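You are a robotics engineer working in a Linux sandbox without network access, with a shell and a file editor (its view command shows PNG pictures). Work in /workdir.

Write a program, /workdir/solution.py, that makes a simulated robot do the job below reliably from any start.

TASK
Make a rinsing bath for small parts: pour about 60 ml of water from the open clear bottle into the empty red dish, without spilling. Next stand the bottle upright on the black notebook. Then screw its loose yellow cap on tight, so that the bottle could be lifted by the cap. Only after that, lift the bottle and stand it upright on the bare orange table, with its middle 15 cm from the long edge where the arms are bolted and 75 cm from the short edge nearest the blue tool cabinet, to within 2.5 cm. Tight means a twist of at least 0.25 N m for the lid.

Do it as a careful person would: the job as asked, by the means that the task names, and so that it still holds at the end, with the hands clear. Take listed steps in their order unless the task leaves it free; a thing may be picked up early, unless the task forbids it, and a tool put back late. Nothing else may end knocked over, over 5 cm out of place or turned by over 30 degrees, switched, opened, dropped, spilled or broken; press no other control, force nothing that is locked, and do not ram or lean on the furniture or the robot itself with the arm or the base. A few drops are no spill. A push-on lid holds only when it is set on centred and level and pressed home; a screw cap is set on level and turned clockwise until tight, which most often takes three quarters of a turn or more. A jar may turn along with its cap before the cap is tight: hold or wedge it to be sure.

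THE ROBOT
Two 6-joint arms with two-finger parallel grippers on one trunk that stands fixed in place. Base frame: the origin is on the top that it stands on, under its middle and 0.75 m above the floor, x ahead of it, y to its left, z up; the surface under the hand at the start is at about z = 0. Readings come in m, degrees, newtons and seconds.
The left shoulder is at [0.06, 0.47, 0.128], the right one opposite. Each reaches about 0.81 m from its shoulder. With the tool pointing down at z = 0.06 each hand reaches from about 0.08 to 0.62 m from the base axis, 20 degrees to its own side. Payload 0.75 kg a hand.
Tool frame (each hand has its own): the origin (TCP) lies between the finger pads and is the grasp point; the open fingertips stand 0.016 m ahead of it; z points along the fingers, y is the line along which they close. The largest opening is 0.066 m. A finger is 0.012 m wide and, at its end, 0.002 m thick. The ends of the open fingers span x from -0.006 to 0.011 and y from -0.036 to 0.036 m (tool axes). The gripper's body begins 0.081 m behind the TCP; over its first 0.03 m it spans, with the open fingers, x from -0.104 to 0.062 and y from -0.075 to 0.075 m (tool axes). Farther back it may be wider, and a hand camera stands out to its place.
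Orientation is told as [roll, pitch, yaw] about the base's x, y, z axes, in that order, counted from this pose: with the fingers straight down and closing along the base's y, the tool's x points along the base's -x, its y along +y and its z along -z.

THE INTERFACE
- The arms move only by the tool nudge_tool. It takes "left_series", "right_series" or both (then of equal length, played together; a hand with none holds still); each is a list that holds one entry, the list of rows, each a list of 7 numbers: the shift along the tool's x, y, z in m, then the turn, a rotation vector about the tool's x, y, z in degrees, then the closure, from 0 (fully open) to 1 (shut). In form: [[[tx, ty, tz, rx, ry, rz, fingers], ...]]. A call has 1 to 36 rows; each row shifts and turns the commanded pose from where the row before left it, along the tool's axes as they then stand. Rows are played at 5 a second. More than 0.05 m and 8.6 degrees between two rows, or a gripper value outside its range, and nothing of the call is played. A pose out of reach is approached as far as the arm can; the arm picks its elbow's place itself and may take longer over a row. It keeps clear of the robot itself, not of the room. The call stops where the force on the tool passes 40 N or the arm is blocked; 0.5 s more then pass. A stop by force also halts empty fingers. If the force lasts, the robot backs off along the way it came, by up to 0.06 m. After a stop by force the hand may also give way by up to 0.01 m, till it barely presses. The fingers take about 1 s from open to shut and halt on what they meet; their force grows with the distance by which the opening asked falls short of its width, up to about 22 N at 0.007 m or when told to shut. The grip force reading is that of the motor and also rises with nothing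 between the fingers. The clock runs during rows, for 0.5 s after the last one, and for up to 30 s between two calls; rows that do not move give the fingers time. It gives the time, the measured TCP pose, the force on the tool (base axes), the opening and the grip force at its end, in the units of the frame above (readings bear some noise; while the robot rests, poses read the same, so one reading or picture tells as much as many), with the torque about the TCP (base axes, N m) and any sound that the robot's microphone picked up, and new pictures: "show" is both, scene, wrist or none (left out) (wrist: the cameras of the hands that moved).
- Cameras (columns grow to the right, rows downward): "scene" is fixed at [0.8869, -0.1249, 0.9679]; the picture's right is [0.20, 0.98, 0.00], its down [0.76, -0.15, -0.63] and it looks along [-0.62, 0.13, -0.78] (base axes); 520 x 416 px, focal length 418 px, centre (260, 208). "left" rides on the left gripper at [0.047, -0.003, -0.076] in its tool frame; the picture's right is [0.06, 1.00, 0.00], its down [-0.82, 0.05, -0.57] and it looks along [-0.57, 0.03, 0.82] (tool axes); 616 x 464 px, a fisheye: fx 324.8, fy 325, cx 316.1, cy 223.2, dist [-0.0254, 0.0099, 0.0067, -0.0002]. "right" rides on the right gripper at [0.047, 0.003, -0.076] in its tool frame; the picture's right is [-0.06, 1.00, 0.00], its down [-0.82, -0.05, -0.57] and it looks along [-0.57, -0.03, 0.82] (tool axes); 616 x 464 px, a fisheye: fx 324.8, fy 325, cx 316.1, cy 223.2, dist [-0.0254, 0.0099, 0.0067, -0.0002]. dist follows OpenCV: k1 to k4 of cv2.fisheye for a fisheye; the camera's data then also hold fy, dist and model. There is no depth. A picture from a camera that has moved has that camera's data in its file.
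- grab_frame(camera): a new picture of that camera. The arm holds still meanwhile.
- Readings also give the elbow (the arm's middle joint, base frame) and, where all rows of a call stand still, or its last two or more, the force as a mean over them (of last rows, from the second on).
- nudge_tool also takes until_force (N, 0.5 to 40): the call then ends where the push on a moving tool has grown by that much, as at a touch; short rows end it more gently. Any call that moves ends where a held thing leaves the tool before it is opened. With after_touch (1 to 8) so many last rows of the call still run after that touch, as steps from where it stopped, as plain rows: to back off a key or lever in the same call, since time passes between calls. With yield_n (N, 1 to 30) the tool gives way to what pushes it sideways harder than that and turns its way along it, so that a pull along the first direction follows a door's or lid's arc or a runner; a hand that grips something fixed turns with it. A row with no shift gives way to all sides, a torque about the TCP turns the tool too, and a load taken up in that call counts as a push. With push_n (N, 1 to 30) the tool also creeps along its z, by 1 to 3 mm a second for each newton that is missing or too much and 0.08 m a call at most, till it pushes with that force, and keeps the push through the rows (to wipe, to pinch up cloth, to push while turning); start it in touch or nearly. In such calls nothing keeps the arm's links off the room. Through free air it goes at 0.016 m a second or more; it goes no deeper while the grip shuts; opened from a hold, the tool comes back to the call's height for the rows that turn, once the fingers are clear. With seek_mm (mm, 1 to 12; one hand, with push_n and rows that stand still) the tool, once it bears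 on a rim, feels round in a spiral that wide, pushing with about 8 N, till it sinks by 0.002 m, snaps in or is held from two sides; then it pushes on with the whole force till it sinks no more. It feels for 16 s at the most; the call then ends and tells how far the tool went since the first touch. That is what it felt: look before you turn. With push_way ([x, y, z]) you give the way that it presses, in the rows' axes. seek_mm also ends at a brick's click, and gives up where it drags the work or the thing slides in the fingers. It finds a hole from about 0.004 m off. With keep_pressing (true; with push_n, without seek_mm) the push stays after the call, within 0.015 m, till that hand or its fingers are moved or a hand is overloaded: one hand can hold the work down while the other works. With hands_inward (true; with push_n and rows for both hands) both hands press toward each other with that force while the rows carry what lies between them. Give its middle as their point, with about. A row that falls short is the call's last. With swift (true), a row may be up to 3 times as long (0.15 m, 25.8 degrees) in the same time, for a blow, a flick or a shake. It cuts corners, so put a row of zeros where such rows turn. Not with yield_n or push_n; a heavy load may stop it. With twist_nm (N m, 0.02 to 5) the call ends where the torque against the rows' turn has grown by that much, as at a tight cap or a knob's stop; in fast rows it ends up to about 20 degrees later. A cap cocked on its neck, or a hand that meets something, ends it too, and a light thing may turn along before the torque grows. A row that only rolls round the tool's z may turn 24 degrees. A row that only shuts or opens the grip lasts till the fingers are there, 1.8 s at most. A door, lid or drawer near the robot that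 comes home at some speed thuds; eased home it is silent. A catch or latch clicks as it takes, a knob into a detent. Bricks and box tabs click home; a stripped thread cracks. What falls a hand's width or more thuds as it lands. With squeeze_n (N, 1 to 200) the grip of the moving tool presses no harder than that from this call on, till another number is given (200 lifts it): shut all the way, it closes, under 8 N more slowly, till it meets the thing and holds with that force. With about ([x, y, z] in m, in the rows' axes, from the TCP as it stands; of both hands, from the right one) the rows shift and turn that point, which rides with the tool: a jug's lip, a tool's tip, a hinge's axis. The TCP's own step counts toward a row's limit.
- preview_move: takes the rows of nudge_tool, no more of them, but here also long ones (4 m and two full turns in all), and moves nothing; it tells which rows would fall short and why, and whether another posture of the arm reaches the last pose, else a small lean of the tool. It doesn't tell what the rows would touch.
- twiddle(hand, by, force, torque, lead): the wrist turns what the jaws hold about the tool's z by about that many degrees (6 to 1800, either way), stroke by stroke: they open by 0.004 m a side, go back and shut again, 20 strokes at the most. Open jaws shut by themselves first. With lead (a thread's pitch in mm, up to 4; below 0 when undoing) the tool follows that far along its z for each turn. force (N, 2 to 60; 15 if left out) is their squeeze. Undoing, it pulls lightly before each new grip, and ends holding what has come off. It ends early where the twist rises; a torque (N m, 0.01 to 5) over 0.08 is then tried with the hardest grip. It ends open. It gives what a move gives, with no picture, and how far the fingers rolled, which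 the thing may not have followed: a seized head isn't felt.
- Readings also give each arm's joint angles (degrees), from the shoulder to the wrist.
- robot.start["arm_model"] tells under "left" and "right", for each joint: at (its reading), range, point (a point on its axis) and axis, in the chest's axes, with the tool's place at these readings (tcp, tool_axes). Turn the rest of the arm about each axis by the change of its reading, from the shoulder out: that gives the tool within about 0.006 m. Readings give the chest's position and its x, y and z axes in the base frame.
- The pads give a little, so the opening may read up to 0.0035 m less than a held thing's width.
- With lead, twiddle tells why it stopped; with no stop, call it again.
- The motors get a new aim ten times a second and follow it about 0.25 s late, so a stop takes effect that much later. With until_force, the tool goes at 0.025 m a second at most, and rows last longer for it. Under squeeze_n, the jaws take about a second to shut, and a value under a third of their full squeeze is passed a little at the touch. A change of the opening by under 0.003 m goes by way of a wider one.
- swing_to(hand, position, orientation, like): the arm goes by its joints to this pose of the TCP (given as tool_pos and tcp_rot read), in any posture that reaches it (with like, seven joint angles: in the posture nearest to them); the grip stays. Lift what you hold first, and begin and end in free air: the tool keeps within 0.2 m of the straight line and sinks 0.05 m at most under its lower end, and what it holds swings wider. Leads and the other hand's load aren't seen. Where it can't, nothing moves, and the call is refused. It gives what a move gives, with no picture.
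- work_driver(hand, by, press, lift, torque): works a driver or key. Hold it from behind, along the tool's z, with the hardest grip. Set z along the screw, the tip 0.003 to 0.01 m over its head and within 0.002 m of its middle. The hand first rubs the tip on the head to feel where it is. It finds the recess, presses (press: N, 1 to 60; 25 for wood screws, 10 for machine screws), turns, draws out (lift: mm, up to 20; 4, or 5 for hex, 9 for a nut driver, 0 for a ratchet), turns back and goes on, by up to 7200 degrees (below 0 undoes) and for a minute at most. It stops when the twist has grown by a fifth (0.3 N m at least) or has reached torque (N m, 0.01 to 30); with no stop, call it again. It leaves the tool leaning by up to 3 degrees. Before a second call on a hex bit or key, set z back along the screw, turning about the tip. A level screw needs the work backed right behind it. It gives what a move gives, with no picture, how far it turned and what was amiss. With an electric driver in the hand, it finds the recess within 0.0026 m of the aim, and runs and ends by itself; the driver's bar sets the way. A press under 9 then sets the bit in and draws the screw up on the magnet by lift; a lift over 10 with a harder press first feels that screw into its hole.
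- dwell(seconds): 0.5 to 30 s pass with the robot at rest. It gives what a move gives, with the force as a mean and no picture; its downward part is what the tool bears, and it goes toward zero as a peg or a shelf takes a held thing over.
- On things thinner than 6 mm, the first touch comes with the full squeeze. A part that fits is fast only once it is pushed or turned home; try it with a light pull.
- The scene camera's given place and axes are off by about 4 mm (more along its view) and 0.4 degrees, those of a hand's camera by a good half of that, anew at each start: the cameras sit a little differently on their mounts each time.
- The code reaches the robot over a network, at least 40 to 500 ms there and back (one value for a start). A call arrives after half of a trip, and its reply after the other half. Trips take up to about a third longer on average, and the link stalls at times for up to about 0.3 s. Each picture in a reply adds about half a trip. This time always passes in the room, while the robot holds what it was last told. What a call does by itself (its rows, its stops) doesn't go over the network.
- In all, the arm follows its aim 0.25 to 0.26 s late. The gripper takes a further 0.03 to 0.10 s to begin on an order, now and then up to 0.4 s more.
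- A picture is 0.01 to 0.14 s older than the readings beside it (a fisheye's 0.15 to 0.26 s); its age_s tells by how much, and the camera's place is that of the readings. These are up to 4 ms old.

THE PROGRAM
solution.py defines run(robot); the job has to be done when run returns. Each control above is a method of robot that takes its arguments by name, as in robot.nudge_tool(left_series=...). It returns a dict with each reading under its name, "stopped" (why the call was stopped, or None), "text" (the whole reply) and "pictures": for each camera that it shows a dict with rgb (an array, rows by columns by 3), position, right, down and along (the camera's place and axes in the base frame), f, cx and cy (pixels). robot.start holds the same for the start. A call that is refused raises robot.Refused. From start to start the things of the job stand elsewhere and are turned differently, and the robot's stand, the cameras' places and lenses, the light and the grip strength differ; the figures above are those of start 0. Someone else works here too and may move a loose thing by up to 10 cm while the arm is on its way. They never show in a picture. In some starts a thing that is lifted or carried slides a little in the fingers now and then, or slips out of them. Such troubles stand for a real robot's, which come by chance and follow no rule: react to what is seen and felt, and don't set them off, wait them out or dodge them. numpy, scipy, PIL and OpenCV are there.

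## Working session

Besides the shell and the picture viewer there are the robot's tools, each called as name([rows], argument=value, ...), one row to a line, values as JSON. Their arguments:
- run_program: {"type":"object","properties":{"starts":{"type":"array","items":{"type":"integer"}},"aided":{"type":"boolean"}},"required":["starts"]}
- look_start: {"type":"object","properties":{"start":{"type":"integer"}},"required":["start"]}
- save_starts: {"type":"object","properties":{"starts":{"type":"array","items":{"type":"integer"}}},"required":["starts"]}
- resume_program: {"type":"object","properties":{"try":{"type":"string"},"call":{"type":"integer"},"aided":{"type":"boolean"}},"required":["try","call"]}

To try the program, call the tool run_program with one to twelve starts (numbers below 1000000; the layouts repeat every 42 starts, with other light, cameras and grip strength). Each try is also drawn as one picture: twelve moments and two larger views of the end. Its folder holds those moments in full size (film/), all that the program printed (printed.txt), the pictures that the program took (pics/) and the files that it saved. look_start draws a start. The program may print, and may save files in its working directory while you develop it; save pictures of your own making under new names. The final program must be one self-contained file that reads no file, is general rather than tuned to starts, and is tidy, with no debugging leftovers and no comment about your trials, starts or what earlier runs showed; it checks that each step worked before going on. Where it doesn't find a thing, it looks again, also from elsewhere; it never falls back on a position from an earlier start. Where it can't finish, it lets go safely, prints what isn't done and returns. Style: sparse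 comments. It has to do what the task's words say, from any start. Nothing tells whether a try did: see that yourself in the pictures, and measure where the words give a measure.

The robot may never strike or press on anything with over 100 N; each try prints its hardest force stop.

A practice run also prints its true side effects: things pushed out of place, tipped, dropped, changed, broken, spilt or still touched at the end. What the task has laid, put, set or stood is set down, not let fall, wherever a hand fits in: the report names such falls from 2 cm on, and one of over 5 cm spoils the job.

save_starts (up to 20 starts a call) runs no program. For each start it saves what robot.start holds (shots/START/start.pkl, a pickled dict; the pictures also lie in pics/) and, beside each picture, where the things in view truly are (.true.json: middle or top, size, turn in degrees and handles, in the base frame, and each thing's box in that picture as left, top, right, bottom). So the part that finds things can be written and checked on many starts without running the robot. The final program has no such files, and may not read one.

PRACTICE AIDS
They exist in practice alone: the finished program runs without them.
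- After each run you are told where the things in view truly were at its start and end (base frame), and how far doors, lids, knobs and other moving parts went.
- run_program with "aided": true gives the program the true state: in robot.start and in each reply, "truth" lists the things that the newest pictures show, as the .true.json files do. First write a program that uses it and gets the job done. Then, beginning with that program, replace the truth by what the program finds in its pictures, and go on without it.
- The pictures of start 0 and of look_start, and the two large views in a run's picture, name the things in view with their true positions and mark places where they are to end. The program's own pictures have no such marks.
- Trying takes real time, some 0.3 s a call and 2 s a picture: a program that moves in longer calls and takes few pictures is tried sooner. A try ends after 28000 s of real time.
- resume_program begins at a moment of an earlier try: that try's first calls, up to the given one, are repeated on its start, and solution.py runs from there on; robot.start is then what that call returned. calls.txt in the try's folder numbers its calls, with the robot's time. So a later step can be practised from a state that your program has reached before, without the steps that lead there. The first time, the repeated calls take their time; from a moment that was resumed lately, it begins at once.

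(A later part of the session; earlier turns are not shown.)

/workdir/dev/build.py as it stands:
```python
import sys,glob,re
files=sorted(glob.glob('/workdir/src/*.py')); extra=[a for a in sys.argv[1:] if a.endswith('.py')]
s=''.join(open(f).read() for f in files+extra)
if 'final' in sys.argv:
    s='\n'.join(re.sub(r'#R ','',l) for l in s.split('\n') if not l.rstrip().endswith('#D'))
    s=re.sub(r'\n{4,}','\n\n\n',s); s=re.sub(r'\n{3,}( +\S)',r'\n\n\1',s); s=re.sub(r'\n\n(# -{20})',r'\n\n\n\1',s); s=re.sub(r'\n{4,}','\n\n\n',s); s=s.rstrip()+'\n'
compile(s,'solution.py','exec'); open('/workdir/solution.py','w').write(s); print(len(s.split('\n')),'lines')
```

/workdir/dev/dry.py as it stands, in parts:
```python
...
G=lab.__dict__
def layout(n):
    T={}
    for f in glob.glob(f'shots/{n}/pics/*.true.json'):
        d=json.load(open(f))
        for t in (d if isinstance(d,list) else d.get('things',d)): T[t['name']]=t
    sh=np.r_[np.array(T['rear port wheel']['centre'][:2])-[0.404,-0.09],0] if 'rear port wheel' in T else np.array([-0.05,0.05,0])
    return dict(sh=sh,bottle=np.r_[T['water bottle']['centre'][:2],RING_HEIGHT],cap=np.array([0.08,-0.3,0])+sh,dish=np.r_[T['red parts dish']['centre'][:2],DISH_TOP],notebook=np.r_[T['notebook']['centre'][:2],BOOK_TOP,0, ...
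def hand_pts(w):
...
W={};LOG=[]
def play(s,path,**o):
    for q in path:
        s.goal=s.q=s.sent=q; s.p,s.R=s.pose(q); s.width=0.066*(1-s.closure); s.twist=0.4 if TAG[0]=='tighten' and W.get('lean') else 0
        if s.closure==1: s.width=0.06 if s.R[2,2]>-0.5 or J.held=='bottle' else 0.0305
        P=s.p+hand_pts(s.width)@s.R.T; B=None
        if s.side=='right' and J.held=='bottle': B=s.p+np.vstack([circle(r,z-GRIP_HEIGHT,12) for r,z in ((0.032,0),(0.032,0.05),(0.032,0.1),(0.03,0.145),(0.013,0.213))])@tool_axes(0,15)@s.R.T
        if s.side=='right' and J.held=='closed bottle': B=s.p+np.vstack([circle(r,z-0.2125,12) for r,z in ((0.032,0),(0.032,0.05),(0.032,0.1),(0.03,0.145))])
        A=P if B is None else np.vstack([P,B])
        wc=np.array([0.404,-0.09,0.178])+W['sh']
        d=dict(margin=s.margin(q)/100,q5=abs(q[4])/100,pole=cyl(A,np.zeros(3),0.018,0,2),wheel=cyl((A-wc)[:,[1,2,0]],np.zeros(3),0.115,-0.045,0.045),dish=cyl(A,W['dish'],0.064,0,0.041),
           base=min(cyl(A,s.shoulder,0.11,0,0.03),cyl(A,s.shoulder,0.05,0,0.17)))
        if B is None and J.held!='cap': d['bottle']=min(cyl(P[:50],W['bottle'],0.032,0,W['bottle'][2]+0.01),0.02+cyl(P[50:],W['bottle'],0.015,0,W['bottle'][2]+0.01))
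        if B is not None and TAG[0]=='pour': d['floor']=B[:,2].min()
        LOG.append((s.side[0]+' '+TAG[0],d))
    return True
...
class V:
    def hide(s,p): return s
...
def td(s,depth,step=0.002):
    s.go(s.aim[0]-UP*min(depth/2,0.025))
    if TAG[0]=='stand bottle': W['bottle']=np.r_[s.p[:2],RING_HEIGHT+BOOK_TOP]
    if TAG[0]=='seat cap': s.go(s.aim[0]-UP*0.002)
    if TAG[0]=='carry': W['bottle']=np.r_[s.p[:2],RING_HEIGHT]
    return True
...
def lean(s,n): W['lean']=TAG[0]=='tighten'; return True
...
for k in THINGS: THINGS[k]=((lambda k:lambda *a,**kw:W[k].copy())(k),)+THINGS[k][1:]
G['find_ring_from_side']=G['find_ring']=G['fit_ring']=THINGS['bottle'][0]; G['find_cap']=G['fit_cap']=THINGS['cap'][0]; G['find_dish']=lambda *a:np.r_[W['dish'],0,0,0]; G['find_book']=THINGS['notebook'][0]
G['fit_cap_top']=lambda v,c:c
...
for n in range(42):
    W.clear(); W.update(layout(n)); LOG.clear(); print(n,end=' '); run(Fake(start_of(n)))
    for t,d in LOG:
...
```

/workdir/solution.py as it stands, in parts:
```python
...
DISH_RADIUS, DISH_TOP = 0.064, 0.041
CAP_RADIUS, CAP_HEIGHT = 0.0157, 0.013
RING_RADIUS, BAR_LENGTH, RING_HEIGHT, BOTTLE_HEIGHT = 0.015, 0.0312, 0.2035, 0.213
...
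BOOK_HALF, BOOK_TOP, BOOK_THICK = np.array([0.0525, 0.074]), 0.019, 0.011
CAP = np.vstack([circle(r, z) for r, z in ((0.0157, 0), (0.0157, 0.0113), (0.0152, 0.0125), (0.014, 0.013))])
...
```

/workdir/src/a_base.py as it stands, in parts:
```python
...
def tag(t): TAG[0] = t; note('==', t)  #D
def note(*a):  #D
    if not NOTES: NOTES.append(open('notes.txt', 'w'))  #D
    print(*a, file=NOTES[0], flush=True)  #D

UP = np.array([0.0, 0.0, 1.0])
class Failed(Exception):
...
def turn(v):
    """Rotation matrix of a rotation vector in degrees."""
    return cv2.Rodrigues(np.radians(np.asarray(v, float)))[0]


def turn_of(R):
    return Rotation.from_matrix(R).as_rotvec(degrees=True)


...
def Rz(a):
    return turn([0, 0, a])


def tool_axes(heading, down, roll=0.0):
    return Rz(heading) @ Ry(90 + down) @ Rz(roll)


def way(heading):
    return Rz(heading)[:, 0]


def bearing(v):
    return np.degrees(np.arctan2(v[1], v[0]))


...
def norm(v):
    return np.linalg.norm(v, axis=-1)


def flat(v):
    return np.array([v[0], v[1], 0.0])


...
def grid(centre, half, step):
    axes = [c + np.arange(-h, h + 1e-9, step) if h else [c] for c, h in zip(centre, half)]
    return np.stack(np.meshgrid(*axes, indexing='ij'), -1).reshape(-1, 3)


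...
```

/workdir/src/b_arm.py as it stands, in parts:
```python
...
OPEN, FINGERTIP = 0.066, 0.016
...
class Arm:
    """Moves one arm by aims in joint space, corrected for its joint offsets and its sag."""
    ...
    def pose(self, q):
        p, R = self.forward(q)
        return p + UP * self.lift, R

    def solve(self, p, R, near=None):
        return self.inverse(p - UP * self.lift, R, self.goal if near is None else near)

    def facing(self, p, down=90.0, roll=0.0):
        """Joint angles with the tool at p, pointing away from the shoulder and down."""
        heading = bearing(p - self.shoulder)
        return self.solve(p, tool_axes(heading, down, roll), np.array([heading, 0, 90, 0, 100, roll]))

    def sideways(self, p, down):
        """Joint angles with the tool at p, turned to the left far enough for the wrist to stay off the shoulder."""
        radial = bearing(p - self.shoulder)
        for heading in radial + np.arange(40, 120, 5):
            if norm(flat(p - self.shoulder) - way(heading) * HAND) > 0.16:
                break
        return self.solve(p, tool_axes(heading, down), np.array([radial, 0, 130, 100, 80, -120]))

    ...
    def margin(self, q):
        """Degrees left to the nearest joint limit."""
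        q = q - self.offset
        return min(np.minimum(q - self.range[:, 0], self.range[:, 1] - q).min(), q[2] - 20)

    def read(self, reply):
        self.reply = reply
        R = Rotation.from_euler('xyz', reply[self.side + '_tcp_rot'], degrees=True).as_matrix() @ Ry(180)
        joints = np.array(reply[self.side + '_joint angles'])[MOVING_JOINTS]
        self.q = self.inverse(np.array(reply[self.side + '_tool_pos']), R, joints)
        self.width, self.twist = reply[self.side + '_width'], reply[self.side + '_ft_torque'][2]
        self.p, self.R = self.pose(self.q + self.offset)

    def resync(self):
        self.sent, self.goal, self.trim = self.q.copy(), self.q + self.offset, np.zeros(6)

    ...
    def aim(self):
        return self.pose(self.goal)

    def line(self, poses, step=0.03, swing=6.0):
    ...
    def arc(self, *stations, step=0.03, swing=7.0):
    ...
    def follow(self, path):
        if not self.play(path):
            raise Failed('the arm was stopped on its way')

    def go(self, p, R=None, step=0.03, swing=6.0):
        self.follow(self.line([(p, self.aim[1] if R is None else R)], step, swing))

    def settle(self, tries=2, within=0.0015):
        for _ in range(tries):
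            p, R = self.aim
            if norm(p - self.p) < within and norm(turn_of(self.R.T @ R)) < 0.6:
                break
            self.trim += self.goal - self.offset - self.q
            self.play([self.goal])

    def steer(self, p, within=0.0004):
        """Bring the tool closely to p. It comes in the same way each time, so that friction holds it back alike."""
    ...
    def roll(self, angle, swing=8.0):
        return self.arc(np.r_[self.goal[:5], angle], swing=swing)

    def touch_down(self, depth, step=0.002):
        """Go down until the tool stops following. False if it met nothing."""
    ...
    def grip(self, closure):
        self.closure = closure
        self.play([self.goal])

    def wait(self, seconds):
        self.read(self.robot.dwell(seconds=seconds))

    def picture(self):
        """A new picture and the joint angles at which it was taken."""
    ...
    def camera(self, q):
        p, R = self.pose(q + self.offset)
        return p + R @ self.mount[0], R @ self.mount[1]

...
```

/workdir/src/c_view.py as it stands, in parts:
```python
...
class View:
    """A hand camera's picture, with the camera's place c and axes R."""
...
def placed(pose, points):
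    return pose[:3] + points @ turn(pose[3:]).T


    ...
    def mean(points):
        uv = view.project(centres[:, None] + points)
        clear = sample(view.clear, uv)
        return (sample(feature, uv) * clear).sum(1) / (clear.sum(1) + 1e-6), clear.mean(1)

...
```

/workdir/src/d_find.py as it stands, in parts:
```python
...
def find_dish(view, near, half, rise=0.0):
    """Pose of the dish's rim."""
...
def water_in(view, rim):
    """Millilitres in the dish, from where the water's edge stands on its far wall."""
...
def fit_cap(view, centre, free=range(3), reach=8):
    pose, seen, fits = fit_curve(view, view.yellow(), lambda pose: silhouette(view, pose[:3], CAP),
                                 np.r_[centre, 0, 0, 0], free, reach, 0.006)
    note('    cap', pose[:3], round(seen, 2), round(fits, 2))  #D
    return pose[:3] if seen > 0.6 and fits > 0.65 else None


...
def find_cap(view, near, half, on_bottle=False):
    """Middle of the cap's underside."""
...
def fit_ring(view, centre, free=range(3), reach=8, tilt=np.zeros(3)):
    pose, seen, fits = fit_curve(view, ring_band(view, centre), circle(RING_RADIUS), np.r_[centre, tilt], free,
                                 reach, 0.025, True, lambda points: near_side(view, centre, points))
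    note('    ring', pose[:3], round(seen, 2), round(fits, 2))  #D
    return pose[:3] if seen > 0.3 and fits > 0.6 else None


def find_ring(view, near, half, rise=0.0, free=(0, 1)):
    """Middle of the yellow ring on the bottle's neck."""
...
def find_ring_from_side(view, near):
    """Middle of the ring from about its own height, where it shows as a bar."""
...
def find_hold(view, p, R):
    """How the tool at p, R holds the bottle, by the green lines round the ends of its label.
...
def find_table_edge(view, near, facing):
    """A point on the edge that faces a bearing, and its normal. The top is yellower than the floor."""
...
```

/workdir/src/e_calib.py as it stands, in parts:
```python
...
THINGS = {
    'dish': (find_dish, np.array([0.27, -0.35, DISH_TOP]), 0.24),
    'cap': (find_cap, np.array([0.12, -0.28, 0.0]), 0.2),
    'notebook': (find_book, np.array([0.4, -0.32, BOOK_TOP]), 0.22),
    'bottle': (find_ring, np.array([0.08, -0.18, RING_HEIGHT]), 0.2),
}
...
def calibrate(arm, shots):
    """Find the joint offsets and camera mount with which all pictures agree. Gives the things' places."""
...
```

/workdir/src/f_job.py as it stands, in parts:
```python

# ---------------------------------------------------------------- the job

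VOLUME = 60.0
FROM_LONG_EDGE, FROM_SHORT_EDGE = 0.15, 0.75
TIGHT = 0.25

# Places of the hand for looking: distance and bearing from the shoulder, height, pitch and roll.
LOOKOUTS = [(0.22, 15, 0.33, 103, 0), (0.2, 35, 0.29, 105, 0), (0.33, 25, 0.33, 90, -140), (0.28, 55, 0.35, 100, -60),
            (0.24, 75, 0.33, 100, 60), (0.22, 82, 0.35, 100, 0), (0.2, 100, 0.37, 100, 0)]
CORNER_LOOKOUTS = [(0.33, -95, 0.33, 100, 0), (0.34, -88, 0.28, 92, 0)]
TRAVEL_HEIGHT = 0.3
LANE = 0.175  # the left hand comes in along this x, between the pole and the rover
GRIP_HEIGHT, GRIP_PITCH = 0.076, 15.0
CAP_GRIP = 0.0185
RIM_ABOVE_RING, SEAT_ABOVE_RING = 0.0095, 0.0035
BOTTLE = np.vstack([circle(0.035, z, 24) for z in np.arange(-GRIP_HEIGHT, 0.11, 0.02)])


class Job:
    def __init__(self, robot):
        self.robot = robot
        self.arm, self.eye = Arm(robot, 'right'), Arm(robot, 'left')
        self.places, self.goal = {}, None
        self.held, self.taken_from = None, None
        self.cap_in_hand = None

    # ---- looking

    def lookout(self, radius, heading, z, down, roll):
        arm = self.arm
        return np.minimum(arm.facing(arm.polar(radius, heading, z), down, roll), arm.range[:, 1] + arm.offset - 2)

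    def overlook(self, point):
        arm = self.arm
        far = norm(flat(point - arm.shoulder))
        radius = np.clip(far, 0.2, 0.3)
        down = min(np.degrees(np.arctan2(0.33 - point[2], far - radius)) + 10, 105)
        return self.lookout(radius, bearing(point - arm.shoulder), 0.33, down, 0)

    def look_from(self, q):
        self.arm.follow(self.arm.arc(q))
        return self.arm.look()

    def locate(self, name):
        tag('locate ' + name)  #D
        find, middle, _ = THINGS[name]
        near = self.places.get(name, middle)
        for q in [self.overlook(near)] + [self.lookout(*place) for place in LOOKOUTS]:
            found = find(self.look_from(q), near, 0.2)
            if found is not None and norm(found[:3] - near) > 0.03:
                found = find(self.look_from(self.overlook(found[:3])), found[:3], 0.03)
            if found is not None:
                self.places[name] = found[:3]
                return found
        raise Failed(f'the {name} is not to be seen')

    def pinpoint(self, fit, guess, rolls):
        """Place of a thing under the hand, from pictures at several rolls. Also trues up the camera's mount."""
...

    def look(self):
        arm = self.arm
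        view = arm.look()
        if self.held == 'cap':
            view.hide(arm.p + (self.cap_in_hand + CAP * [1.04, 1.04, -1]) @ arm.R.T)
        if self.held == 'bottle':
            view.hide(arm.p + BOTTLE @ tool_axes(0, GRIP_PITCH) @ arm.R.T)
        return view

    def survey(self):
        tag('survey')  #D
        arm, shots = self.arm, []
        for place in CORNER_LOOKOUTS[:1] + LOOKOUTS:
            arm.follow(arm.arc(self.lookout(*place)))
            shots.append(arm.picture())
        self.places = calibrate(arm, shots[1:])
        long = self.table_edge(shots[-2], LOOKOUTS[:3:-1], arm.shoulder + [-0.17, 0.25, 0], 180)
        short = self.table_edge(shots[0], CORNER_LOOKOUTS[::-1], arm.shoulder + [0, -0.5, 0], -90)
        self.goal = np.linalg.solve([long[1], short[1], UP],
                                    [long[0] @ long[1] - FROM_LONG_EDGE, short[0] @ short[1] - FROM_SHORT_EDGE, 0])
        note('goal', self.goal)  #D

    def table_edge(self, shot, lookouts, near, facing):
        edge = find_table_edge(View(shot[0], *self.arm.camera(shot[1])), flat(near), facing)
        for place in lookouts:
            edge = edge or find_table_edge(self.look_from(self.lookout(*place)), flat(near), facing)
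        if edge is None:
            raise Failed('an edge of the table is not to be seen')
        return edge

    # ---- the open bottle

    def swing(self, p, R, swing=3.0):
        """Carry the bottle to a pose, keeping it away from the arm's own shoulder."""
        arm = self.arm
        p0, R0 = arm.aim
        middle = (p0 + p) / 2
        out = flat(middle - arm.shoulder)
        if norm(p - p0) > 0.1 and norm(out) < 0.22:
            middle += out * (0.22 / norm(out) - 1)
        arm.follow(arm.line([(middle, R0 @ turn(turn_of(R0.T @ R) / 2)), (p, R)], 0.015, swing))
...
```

```bash
cd /workdir; python - <<'E'
s=open('src/f_job.py').read()
head='''

# ---------------------------------------------------------------- the job

VOLUME = 60.0
FROM_LONG_EDGE, FROM_SHORT_EDGE = 0.15, 0.75
TIGHT = 0.25

# Places of the hand for looking: distance and bearing from the shoulder, height, pitch and roll.
LOOKOUTS = [(0.22, 15, 0.33, 103, 0), (0.2, 35, 0.29, 105, 0), (0.33, 25, 0.33, 90, -140), (0.28, 55, 0.35, 100, -60),
            (0.24, 75, 0.33, 100, 60), (0.22, 82, 0.35, 100, 0), (0.2, 100, 0.37, 100, 0)]
CORNER_LOOKOUTS = [(0.33, -95, 0.33, 100, 0), (0.34, -88, 0.28, 92, 0)]
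SENTRY = np.array([0.21, -0.1, 0.34])  # where the left hand looks on from, above the bottle's height
LANE = 0.175  # lower down it comes in along this x, between the pole and the rover
TRAVEL_HEIGHT, CARRY_HEIGHT = 0.3, 0.095
GRIP_HEIGHT, GRIP_PITCH = 0.078, 20.0  # at the water's centre of mass, so that the bottle does not swing in the fingers
CAP_GRIP = 0.0185
RIM_ABOVE_RING, SEAT_ABOVE_RING = 0.0095, 0.0035


class Job:
    def __init__(self, robot):
        self.arm, self.eye = Arm(robot, 'right'), Arm(robot, 'left')
        self.places, self.sighted, self.sentry, self.goal = {}, {}, None, None
        self.held, self.taken_from = None, None
        self.hold, self.cap_in_hand = None, None
        self.capped = False

    # ---- looking

'''
a=s.index('    def lookout('); b=s.index('    def look(self)')
part1=s[a:b].replace("                self.places[name] = found[:3]\n","                self.places[name] = found\n").replace("near = self.places.get(name, middle)","near = self.places.get(name, middle)[:3]")
rest='''    def look(self):
        arm = self.arm
        view = arm.look()
        if self.held == 'cap':
            view.hide(arm.p + (self.cap_in_hand + CAP * [1.04, 1.04, -1]) @ arm.R.T)
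        return view

    def survey(self):
        tag('survey')  #D
        arm, shots = self.arm, []
        for place in CORNER_LOOKOUTS[:1] + LOOKOUTS:
            arm.follow(arm.arc(self.lookout(*place)))
            shots.append(arm.picture())
        self.places = calibrate(arm, shots[1:])
        long = self.table_edge(shots[-2], LOOKOUTS[:3:-1], arm.shoulder + [-0.17, 0.25, 0], 180)
        short = self.table_edge(shots[0], CORNER_LOOKOUTS[::-1], arm.shoulder + [0, -0.5, 0], -90)
        self.goal = np.linalg.solve([long[1], short[1], UP],
                                    [long[0] @ long[1] - FROM_LONG_EDGE, short[0] @ short[1] - FROM_SHORT_EDGE, 0])
        note('goal', self.goal)  #D

    def table_edge(self, shot, lookouts, near, facing):
        edge = find_table_edge(View(shot[0], *self.arm.camera(shot[1])), flat(near), facing)
        for place in lookouts:
            edge = edge or find_table_edge(self.look_from(self.lookout(*place)), flat(near), facing)
        if edge is None:
            raise Failed('an edge of the table is not to be seen')
        return edge

    # ---- the left hand's camera, which sees what the carried bottle hides from the right one

    def move_eye(self, q):
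        eye = self.eye
        if np.abs(eye.goal - q).max() > 0.1:
            folded = [np.r_[b[0], eye.home[1:]] for a, b in ((eye.goal, q), (q, eye.goal)) if abs(a[0] - eye.home[0]) < 20]
            eye.follow(eye.arc(*folded, q))

    def sight(self, *names):
        """Find things, and note how they look from the sentry's place, to tell later whether they have been moved."""
        for name in names:
            self.locate(name)
        tag('sight')  #D
        self.arm.follow(self.arm.arc(self.arm.home))
        ahead = np.mean([self.places[name][:3] for name in names], 0) - SENTRY
        down = np.degrees(np.arctan2(-ahead[2], norm(ahead[:2]))) + 11
        self.sentry = self.eye.solve(SENTRY, tool_axes(bearing(ahead), down), self.eye.home)
        self.move_eye(self.sentry)
        view = self.eye.look()
        self.sighted = {name: THINGS[name][0](view, self.places[name][:3], 0.06) for name in names}
        note('sighted', {n: None if f is None else (f - self.places[n]).round(3) for n, f in self.sighted.items()})  #D
        self.move_eye(self.eye.home)

    def has_moved(self, name):
        before = self.sighted[name]
        if before is None:
            return False
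        self.move_eye(self.sentry)
        now = THINGS[name][0](self.eye.look(), before[:3], 0.12)
        if now is None:
            raise Failed(f'the {name} is not where it was seen')
        note('moved', name, (now - before).round(3))  #D
        if norm((now - before)[:2]) < 0.015:
            return False
        self.places[name] = self.places[name] + (now - before) * [1, 1, 0, 0, 0, 1]
        self.sighted[name] = now
        return True

    def watch(self, dish):
        eye = self.eye
        for down, distance in ((50, 0.22), (44, 0.24), (38, 0.26), (36, 0.28), (36, 0.31), (36, 0.35), (36, 0.4)):
            heading = -np.degrees(np.arccos(np.clip((dish[0] - LANE) / distance, -0.8, 0.8)))
            R = tool_axes(heading, down)
            q = eye.solve(dish - way(heading) * distance + UP * 0.58 * distance - R @ eye.mount[0], R, eye.home)
            if eye.margin(q) > 4:
                break
        self.move_eye(q)

    def gauge(self, near):
        """The dish's middle as the left hand sees it, and the water in it."""
        view = self.eye.look()
        rim = find_dish(view, near, 0.06, 0.03)
        if rim is None:
            raise Failed('the dish is not to be seen from the left hand')
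        return rim[:3], water_in(view, rim)

    # ---- the open bottle

    def swing(self, p, R, swing=3.0):
        """Carry the bottle to a pose, keeping it away from the arm's own shoulder."""
        arm = self.arm
        p0, R0 = arm.aim
        middle = (p0 + p) / 2
        out = flat(middle - arm.shoulder)
        if norm(p - p0) > 0.1 and norm(out) < 0.22:
            middle += out * (0.22 / norm(out) - 1)
        arm.follow(arm.line([(middle, R0 @ turn(turn_of(R0.T @ R) / 2)), (p, R)], 0.015, swing))

    def see_hold(self):
        """Look how the bottle sits in the fingers. False if it has slid too far to be tilted."""
        arm = self.arm
        if arm.width < 0.045:
            raise Failed('the bottle has slipped out of the fingers')
        self.hold = find_hold(arm.look(), arm.p, arm.R) or self.hold
        height, depth, pitch = self.hold
        return height < GRIP_HEIGHT + 0.018 and depth < 0.01 and abs(pitch - GRIP_PITCH) < 18

    def upright(self, foot):
        """The tool's pose with the held bottle upright on a point."""
        height, depth, pitch = self.hold
        heading = bearing(self.arm.pose(self.arm.sideways(foot + UP * height, pitch))[1][:, 2])
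        return foot + UP * height - way(heading) * depth, tool_axes(heading, pitch)

    def take_bottle(self):
        arm = self.arm
        foot = self.find_bottle() - UP * RING_HEIGHT
        tag('take bottle')  #D
        grasp = arm.sideways(foot + UP * GRIP_HEIGHT, GRIP_PITCH)
        R = arm.pose(grasp)[1]
        heading = bearing(R[:, 2])
        arm.follow(arm.arc(arm.solve(foot - way(heading) * 0.1 + UP * 0.29, tool_axes(heading, 30), grasp)))
        for back, trust in ((0.08, 0.0), (0.0, 0.5)):
            arm.go(foot - way(heading) * back + UP * (RING_HEIGHT - R[2] @ arm.mount[0]), R, step=0.015)
            arm.settle()
            ring = find_ring_from_side(arm.look(), foot + UP * RING_HEIGHT)
            if ring is None:
                raise Failed('the bottle is not where it was seen')
            foot = foot + flat(ring - foot) - way(heading) * (1 - trust) * (way(heading) @ (ring - foot))
        arm.go(foot + UP * 0.15, step=0.008)
        arm.settle()
        arm.go(foot + UP * GRIP_HEIGHT, step=0.006)
        arm.settle(1, 0.003)
        arm.grip(1)
        if not 0.055 < arm.width < 0.0645:
            raise Failed('the fingers did not close on the bottle')
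        self.held, self.taken_from, self.hold = 'bottle', foot, (GRIP_HEIGHT, 0.0, GRIP_PITCH)
        self.see_hold()  #D
        arm.go(foot + UP * (GRIP_HEIGHT + 0.03), step=0.005)
        arm.go(flat(foot) + UP * (GRIP_HEIGHT + CARRY_HEIGHT), step=0.01)
        if not self.see_hold() or self.hold[0] > GRIP_HEIGHT + 0.01:
            raise Failed('the bottle has slid in the fingers')

    def find_bottle(self):
        return self.locate('bottle')

    def raise_bottle(self):
        arm = self.arm
        heading = bearing(arm.aim[1][:, 1]) - 90
        self.swing(flat(arm.aim[0]) + UP * (self.hold[0] + CARRY_HEIGHT), tool_axes(heading, self.hold[2]))
        self.see_hold()

    def bring_bottle(self, foot):
        self.swing(*self.upright(flat(foot) + UP * CARRY_HEIGHT))
        self.see_hold()
        self.arm.go(*self.upright(foot + UP * 0.04), step=0.01, swing=3)
        self.arm.settle()

    def stand_bottle(self, foot):
        arm = self.arm
        self.see_hold()
        arm.go(*self.upright(foot + UP * 0.02), step=0.006, swing=2)
        if not arm.touch_down(0.06):
            raise Failed('the bottle met nothing to stand on')
        arm.go(arm.aim[0] + UP * 0.004)
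        self.places['bottle'] = foot + UP * RING_HEIGHT
        self.let_go()

    def let_go(self):
        """Open the hand, and take it up and away from what stands between or under its fingers."""
        arm = self.arm
        if arm.closure:
            arm.grip(0)
        self.held = None
        p, R = arm.aim
        if R[2, 2] > -0.95 and p[2] < RING_HEIGHT:
            heading = bearing(R[:, 2])
            arm.go(p - R[:, 2] * 0.06, step=0.008)
            arm.go(flat(p) - way(heading) * 0.09 + UP * TRAVEL_HEIGHT, tool_axes(heading, 35))
        elif p[2] < 0.15:
            arm.go(p + UP * 0.03, step=0.008)
            arm.follow(arm.arc(arm.facing(flat(p) + UP * 0.17), arm.facing(flat(p) + UP * TRAVEL_HEIGHT)))
        elif p[2] < TRAVEL_HEIGHT - 0.02:
            arm.go(flat(p) + UP * (TRAVEL_HEIGHT - 0.015), step=0.01)

    # ---- pouring

    def tilt(self, *tilts, swing=3.0):
        """Tilt the bottle with its mouth over the dish and its foot clear of the table."""
        dish, (height, depth, pitch) = self.places['dish'][:3], self.hold
        heading = bearing(dish - self.arm.shoulder) + 75
        spot = flat(dish) - way(heading) * (BOTTLE_HEIGHT - height + 0.015)
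        for tilt in tilts:
            z = 0.098 + depth + height * max(np.cos(np.radians(tilt)) - 0.2, 0) * 1.25
            self.swing(spot + UP * z, tool_axes(heading, pitch + tilt), swing)

    def pour(self):
        arm = self.arm
        self.sight('notebook', 'dish')
        self.take_bottle()
        tag('pour')  #D
        self.tilt(15, 45)
        while self.has_moved('dish'):
            self.tilt(45)
        self.tilt(66)
        arm.settle()
        self.watch(self.places['dish'][:3])
        first, volume = self.gauge(self.places['dish'][:3])
        tilt, before = 78.0, self.hold
        while volume < VOLUME - 5:
            if not self.see_hold():
                raise Failed('the bottle has slid in the fingers')
            if tilt > 105:
                raise Failed('no water comes')
            if np.all(np.abs(np.subtract(self.hold, before)) < [0.005, 0.005, 5]):
                self.hold = before
            else:
                tilt, before = min(tilt, 78.0), self.hold
            self.tilt(tilt, swing=2)
            arm.wait(3)
            note('TILT', tilt)  #D
            self.tilt(tilt - 7, swing=2)
            arm.wait(4)
            middle, volume = self.gauge(first)
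            note('VOLUME', round(volume, 1))  #D
            if norm(middle - first) > 0.015:
                raise Failed('the dish has moved')
            tilt += 2.0 if volume < 8 else np.clip((VOLUME - 5 - volume) / 20, 0.1, 2)
        self.volume = volume  #D
        self.raise_bottle()

    # ---- the notebook

    def spot_on_notebook(self):
        """A point well inside its cover, as far from the rover and as easy to reach as may be."""
        book = self.places['notebook']
        spots = placed(book, grid([0, 0, 0], [0.008, 0.028, 0], 0.004))
        crowded = np.maximum(spots[:, 1] - self.goal[1] + 0.07, 0)
        far = np.maximum(norm((spots - self.arm.shoulder)[:, :2]) - 0.42, 0)
        return spots[np.argmin(crowded + far + 0.3 * norm(spots - book[:3]))]

    def stand_on_notebook(self):
        if not self.held:
            self.sight('notebook')
            self.take_bottle()
        tag('notebook')  #D
        self.move_eye(self.sentry)
        self.bring_bottle(self.spot_on_notebook())
        while self.has_moved('notebook'):
            self.raise_bottle()
            self.bring_bottle(self.spot_on_notebook())
        self.stand_bottle(self.spot_on_notebook())
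        self.move_eye(self.eye.home)
        if not self.on_notebook():
            raise Failed('the bottle is not well on the notebook')

    def on_notebook(self):
        ring, book = self.find_bottle(), self.places['notebook']
        note('on book', (ring - book[:3]) @ Rz(book[5]))  #D
        return np.all(np.abs((ring - book[:3]) @ Rz(book[5]))[:2] < BOOK_HALF - 0.025)

    # ---- the cap

    def take_cap(self):
        arm = self.arm
        cap = self.locate('cap')
        tag('take cap')  #D
        arm.follow(arm.arc(arm.facing(cap + UP * 0.25), arm.facing(cap + UP * 0.15), arm.facing(cap + UP * 0.07)))
        arm.settle(1, 0.004)
        cap = find_cap(arm.look(), cap, 0.03)
        if cap is None:
            raise Failed('the cap is not where it was seen')
        cap = self.pinpoint(fit_cap, cap, (70, -70, 0))
        arm.go(cap + UP * (CAP_GRIP + 0.015), step=0.015)
        for _ in range(3):
            arm.steer(cap + UP * CAP_GRIP)
            cap = fit_cap(arm.look(), cap, (0, 1))
            if cap is None:
                raise Failed('the cap is not where it was seen')
            self.cap_in_hand = (cap - arm.p) @ arm.R
            note('cap in hand', self.cap_in_hand)  #D
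            if norm(self.cap_in_hand[:2]) < 0.0009:
                break
        arm.grip(1)
        if not 0.027 < arm.width < 0.034:
            raise Failed('the fingers did not close on the cap')
        self.held, self.taken_from = 'cap', cap
        arm.look()  #D
        arm.go(cap + UP * 0.06, step=0.008)
        arm.follow(arm.arc(arm.facing(cap + UP * 0.17), arm.facing(flat(cap) + UP * TRAVEL_HEIGHT)))
        arm.look()  #D
        if arm.width < 0.027:
            raise Failed('the cap has slipped out of the fingers')

    def seat_cap(self):
        arm, ring = self.arm, self.places['bottle']
        tag('seat cap')  #D
        hover = UP * (0.045 + CAP_GRIP)
        arm.follow(arm.arc(arm.facing(ring + hover, roll=80)))
        arm.settle(1, 0.004)
        ring = find_ring(self.look(), ring, 0.03)
        if ring is None:
            raise Failed('the bottle is not where it was seen')
        arm.go(ring + hover)
        ring = self.places['bottle'] = self.pinpoint(fit_ring, ring, (80, -40, -160))
        self.cap_in_hand[1] = 0
        for _ in range(4):
            for _ in range(3):
                arm.steer(ring + UP * (RIM_ABOVE_RING + 0.005) - arm.R @ self.cap_in_hand)
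                seen = fit_ring(self.look(), ring, (0, 1), 5)
                ring = ring if seen is None else seen
                note('off', np.round((ring - arm.p - arm.R @ self.cap_in_hand) @ arm.R * 1000, 2))  #D
                if norm(flat(ring - arm.p - arm.R @ self.cap_in_hand)) < 0.0006:
                    break
            arm.touch_down(0.02, 0.0015)
            arm.look()  #D
            note('HEIGHT', np.round((arm.p + arm.R @ self.cap_in_hand - ring) * 1000, 1))  #D
            if (arm.p + arm.R @ self.cap_in_hand - ring)[2] < (RIM_ABOVE_RING + SEAT_ABOVE_RING) / 2:
                return
            arm.go(arm.aim[0] + UP * 0.02, step=0.005)
        raise Failed('the cap does not go over the neck')

    def run_cap_down(self):
        arm = self.arm
        tag('screw')  #D
        arm.lean(14)
        for angle in range(-130, 171, 30):
            arm.follow(arm.roll(angle, 5))
            if arm.twist > 0.15:
                break
            if angle in (-70, 20, 110): arm.look()  #D
        arm.look()  #D
        self.places['cap'] = arm.p + arm.R @ self.cap_in_hand
        note('HEIGHT', np.round((self.places['cap'] - self.places['bottle']) * 1000, 1))  #D
        arm.lean(-18)
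        arm.grip(0.25)
        self.held, self.capped = None, True

    def centre_over_cap(self, height, roll):
        arm, cap = self.arm, self.places['cap']
        arm.go(flat(arm.aim[0]) + UP * max(arm.aim[0][2], cap[2] + 0.043), step=0.008)
        arm.follow(arm.arc(arm.facing(cap + UP * 0.043, roll=roll), swing=8))
        for first in (True, False, False, False):
            cap = find_cap(arm.look(), cap, 0.024 if first else 0.003, True)
            if cap is None:
                raise Failed('the cap is not to be seen on the bottle')
            self.places['cap'] = cap
            if not first and norm(flat(cap - arm.p)) < 0.001:
                break
            arm.steer(cap + UP * height)

    def tighten(self):
        """Turn the cap with the fingertips pressed on its top: the same push holds the bottle on the notebook."""
        tag('tighten')  #D
        arm = self.arm
        self.centre_over_cap(CAP_HEIGHT + FINGERTIP + 0.006, -170)
        arm.grip(0.65)
        idle = []
        for angle in (-165, -160, -155):
            arm.follow(arm.roll(angle, 3))
            idle.append(arm.twist)
        if not arm.touch_down(0.018):
            raise Failed('the fingers did not meet the cap')
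        arm.look()  #D
        push, twist = 22, 0.0
        free = arm.lean(push)
        while free and arm.goal[5] < 145 and push < 45 and twist < TIGHT + 0.07:
            free = arm.play(arm.roll(arm.goal[5] + 24, 3))
            twist = arm.twist - np.mean(idle)
            note('TWIST', push, round(twist, 3))  #D
            arm.look()  #D
            if free and 0.11 < twist < TIGHT + 0.07:
                more = np.clip((TIGHT + 0.09 - twist) * 60, 2, 6)
                push, free = push + more, arm.lean(more)
        arm.resync()
        arm.go(arm.p + UP * 0.012, step=0.004)
        arm.grip(0.25)
        arm.look()  #D
        self.twist = twist  #D
        if twist < TIGHT + 0.03:
            raise Failed('the cap is not tight')

    def close(self):
        if not self.capped:
            self.take_cap()
            self.seat_cap()
            self.run_cap_down()
        self.tighten()

    # ---- the closed bottle

    def carry(self):
        tag('carry')  #D
        arm = self.arm
        self.centre_over_cap(0.035, 0)
        cap = self.places['cap']
        arm.go(cap + UP * 0.005, step=0.006)
        arm.grip(1)
        if not 0.027 < arm.width < 0.035:
            raise Failed('the fingers did not close on the cap')
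        hang = RING_HEIGHT + 0.005
        self.held, self.taken_from = 'closed bottle', cap
        arm.look()  #D
        arm.go(flat(cap) + UP * (hang + 0.08), step=0.006)
        arm.look()  #D
        over = self.goal + UP * (hang + 0.08)
        self.swing(over, arm.pose(arm.facing(over))[1])
        arm.settle()
        arm.look()  #D
        self.set_down(self.goal + UP * hang)
        self.places['cap'] = self.goal + UP * RING_HEIGHT
        cap = find_cap(self.look_from(self.overlook(self.places['cap'])), self.places['cap'], 0.06, True)
        note('END', cap, self.goal)  #D
        if cap is None or norm(flat(cap - self.goal)) > 0.012:
            raise Failed('the bottle is not at its place')

    def set_down(self, p):
        """Lower what hangs from the fingers, which comes to stand when the tool is at about p."""
        arm = self.arm
        arm.go(p + UP * 0.018, step=0.008)
        if not arm.touch_down(0.04):
            raise Failed(f'the {self.held} met nothing to stand on')
        arm.go(arm.aim[0] + UP * 0.004)
        self.let_go()

    # ---- after a mishap

    def recover(self):
        """Put back what the hand still holds, and take both hands clear."""
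        tag('recover')  #D
        arm = self.arm
        if self.held:
            arm.grip(1)
        if self.held == 'bottle' and arm.width > 0.045:
            self.raise_bottle()
            self.move_eye(self.eye.home)
            self.bring_bottle(self.taken_from)
            self.stand_bottle(self.taken_from)
        elif self.held == 'cap' and arm.width > 0.02:
            cap = self.taken_from
            arm.go(flat(arm.aim[0]) + UP * TRAVEL_HEIGHT, step=0.01)
            arm.follow(arm.arc(*(arm.facing(cap + UP * z) for z in (TRAVEL_HEIGHT, 0.17, 0.07))))
            self.set_down(cap + UP * CAP_GRIP)
        elif self.held == 'closed bottle' and arm.width > 0.02:
            self.set_down(flat(arm.aim[0]) + UP * (RING_HEIGHT + BOOK_TOP))
        else:
            self.let_go()
        self.move_eye(self.eye.home)


def run(robot):
    job = Job(robot)
    steps = [('look over the table', job.survey),
             ('pour the water into the dish', job.pour),
             ('stand the bottle on the notebook', job.stand_on_notebook),
             ('screw the cap on tight', job.close),
             ('stand the bottle at its place on the table', job.carry)]
    troubles = []
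    while steps and len(troubles) < 5:
        try:
            steps[0][1]()
            steps, troubles = steps[1:], []
        except (Failed, robot.Refused) as trouble:
            troubles.append(trouble)
            print('*', TAG[0], trouble); note('FAILED', trouble); job.arm.look()  #D
            if len(troubles) > 2: break  #D
            try:
                job.recover()
            except (Failed, robot.Refused) as trouble:
                troubles.append(trouble)
                print('**', TAG[0], trouble); note('FAILED', trouble)  #D
    if steps:
        print(f"Not done: {'; '.join(what for what, _ in steps)} ({troubles[-1]}).")
    else:
        job.arm.play(job.arm.arc(job.arm.home))
        print('ok', round(job.volume), round(job.twist, 2))  #D
'''
open('src/f_job.py','w').write(head+part1+rest)
d=open('dev/dry.py').read()
d=d.replace("G['find_cap']=G['fit_cap']=THINGS['cap'][0];","G['fit_cap']=THINGS['cap'][0]; G['find_cap']=lambda v,near,half,on=False: near if on else W['cap'].copy(); G['find_hold']=lambda *a:(GRIP_HEIGHT,0.0,GRIP_PITCH);")
d=d.replace("@tool_axes(0,15)@","@tool_axes(0,GRIP_PITCH)@").replace("TAG[0]=='stand bottle'","TAG[0]=='notebook'").replace("z-0.2125","z-0.2085")
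d=d.replace("dish=np.r_[T['red parts dish']['centre'][:2],DISH_TOP]","dish=np.r_[T['red parts dish']['centre'][:2],DISH_TOP,0,0,0]").replace("np.r_[W['dish'],0,0,0]","W['dish'].copy()")
d=d.replace("if B is None and J.held!='cap':","if B is None and J.held not in ('cap','bottle'):")
d=d.replace("        LOG.append(","        if s.side=='right': W['A']=np.vstack([A,s.p-s.R[:,2]*0.2]); \n        else: W['E']=P\n        if 'A' in W and 'E' in W: d['hands']=norm(W['A'][:,None]-W['E'][None]).min()\n        LOG.append(")
d=d.replace("print(n,end=' '); run(","run(")
open('dev/dry.py','w').write(d)
E
python dev/dry.py | tail -22 | cut -c1-200
```

```text
ok 60 0.4
ok 60 0.4
ok 60 0.4
ok 60 0.4
ok 60 0.4
r survey           margin 2.0(0) q5 107.7(22) pole 10.6(1) wheel 10.6(9) dish 23.2(0) base 17.5(0) bottle 11.5(8)
r locate notebook  margin 2.3(20) q5 89.6(35) pole 9.8(1) wheel 12.6(8) dish 27.1(33) base 23.9(35) bottle 13.8(8)
r locate dish      margin 7.2(25) q5 95.4(35) pole 21.4(23) wheel 11.3(33) dish 26.6(35) base 20.3(41) bottle 17.2(4)
r sight            margin 7.2(4) q5 107.2(28) pole 25.0(23) wheel 11.3(33) dish 26.4(39) base 20.4(0) bottle 18.3(4)
l sight            margin -8.8(34) q5 82.8(7) pole 4.8(33) wheel 6.9(40) dish 27.3(23) base 22.9(26) bottle 10.7(36) hands 8.0(33)
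r locate bottle    margin 7.1(25) q5 58.1(5) pole 3.4(2) wheel 11.5(11) dish 22.7(1) base 15.8(20) bottle 8.2(18) hands 45.6(2)
r take bottle      margin 8.4(37) q5 58.3(16) pole 4.4(2) wheel 6.4(11) dish 0.6(4) base 2.4(37) bottle 0.9(5) hands 45.8(2)
r pour             margin 10.4(41) q5 59.4(16) pole 7.5(20) wheel 4.5(37) dish 4.0(17) base 4.8(27) floor 5.1(9) hands 11.0(20)
l pour             margin -8.8(34) q5 34.1(23) pole 4.8(33) wheel 4.0(23) dish 10.9(20) base 22.9(26) hands 11.1(20)
l notebook         margin -8.8(23) q5 43.2(23) pole 4.8(33) wheel 4.0(23) dish 12.1(23) base 22.9(26) hands 19.2(23) bottle 23.9(28)
r notebook         margin 11.7(20) q5 55.5(5) pole 35.1(1) wheel 2.0(8) dish 2.0(12) base 6.2(20) hands 18.4(28) bottle 1.6(15)
r locate cap       margin 3.3(9) q5 63.5(5) pole 9.1(1) wheel 12.7(11) dish 25.1(35) base 20.2(3) bottle 10.1(20) hands 49.8(1)
r take cap         margin 9.4(9) q5 44.1(18) pole 10.6(25) wheel 16.7(2) dish 3.9(8) base 2.4(9) bottle 11.9(1) hands 53.9(1)
r seat cap         margin 15.0(0) q5 91.8(20) pole 8.0(28) wheel 3.5(8) dish 19.2(1) base 16.6(24) hands 45.6(28)
r screw            margin 5.0(0) q5 91.8(20) pole 26.2(1) wheel 3.2(8) dish 19.1(1) base 19.5(20) hands 49.4(28)
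r tighten          margin 5.0(0) q5 93.0(20) pole 26.2(1) wheel 3.4(8) dish 19.9(1) base 20.1(20) bottle 2.3(38) hands 49.2(28)
r carry            margin 7.2(4) q5 84.8(18) pole 4.7(22) wheel 1.9(8) dish 2.8(1) base 7.8(5) bottle 2.4(5) hands 47.2(1)
```

```bash
cd /workdir; sed -i 's/^SENTRY = np.array(\[0.21, -0.1, 0.34\])/SENTRY = np.array([0.2, -0.07, 0.3])/' src/f_job.py; python dev/dry.py | grep -v "^ok" | grep "^l\|^\*\|Not" | cut -c1-200; python dev/build.py
```

```text
l sight            margin 9.6(11) q5 54.8(7) pole 4.3(33) wheel 6.7(20) dish 26.0(23) base 22.9(26) bottle 8.9(10) hands 10.0(33)
l pour             margin 5.0(1) q5 34.1(23) pole 4.3(33) wheel 4.0(23) dish 10.9(20) base 22.9(26) hands 11.1(20)
l notebook         margin 8.5(1) q5 40.8(23) pole 4.3(33) wheel 4.2(23) dish 12.5(23) base 22.9(26) hands 20.5(23) bottle 24.3(28)
1229 lines
```

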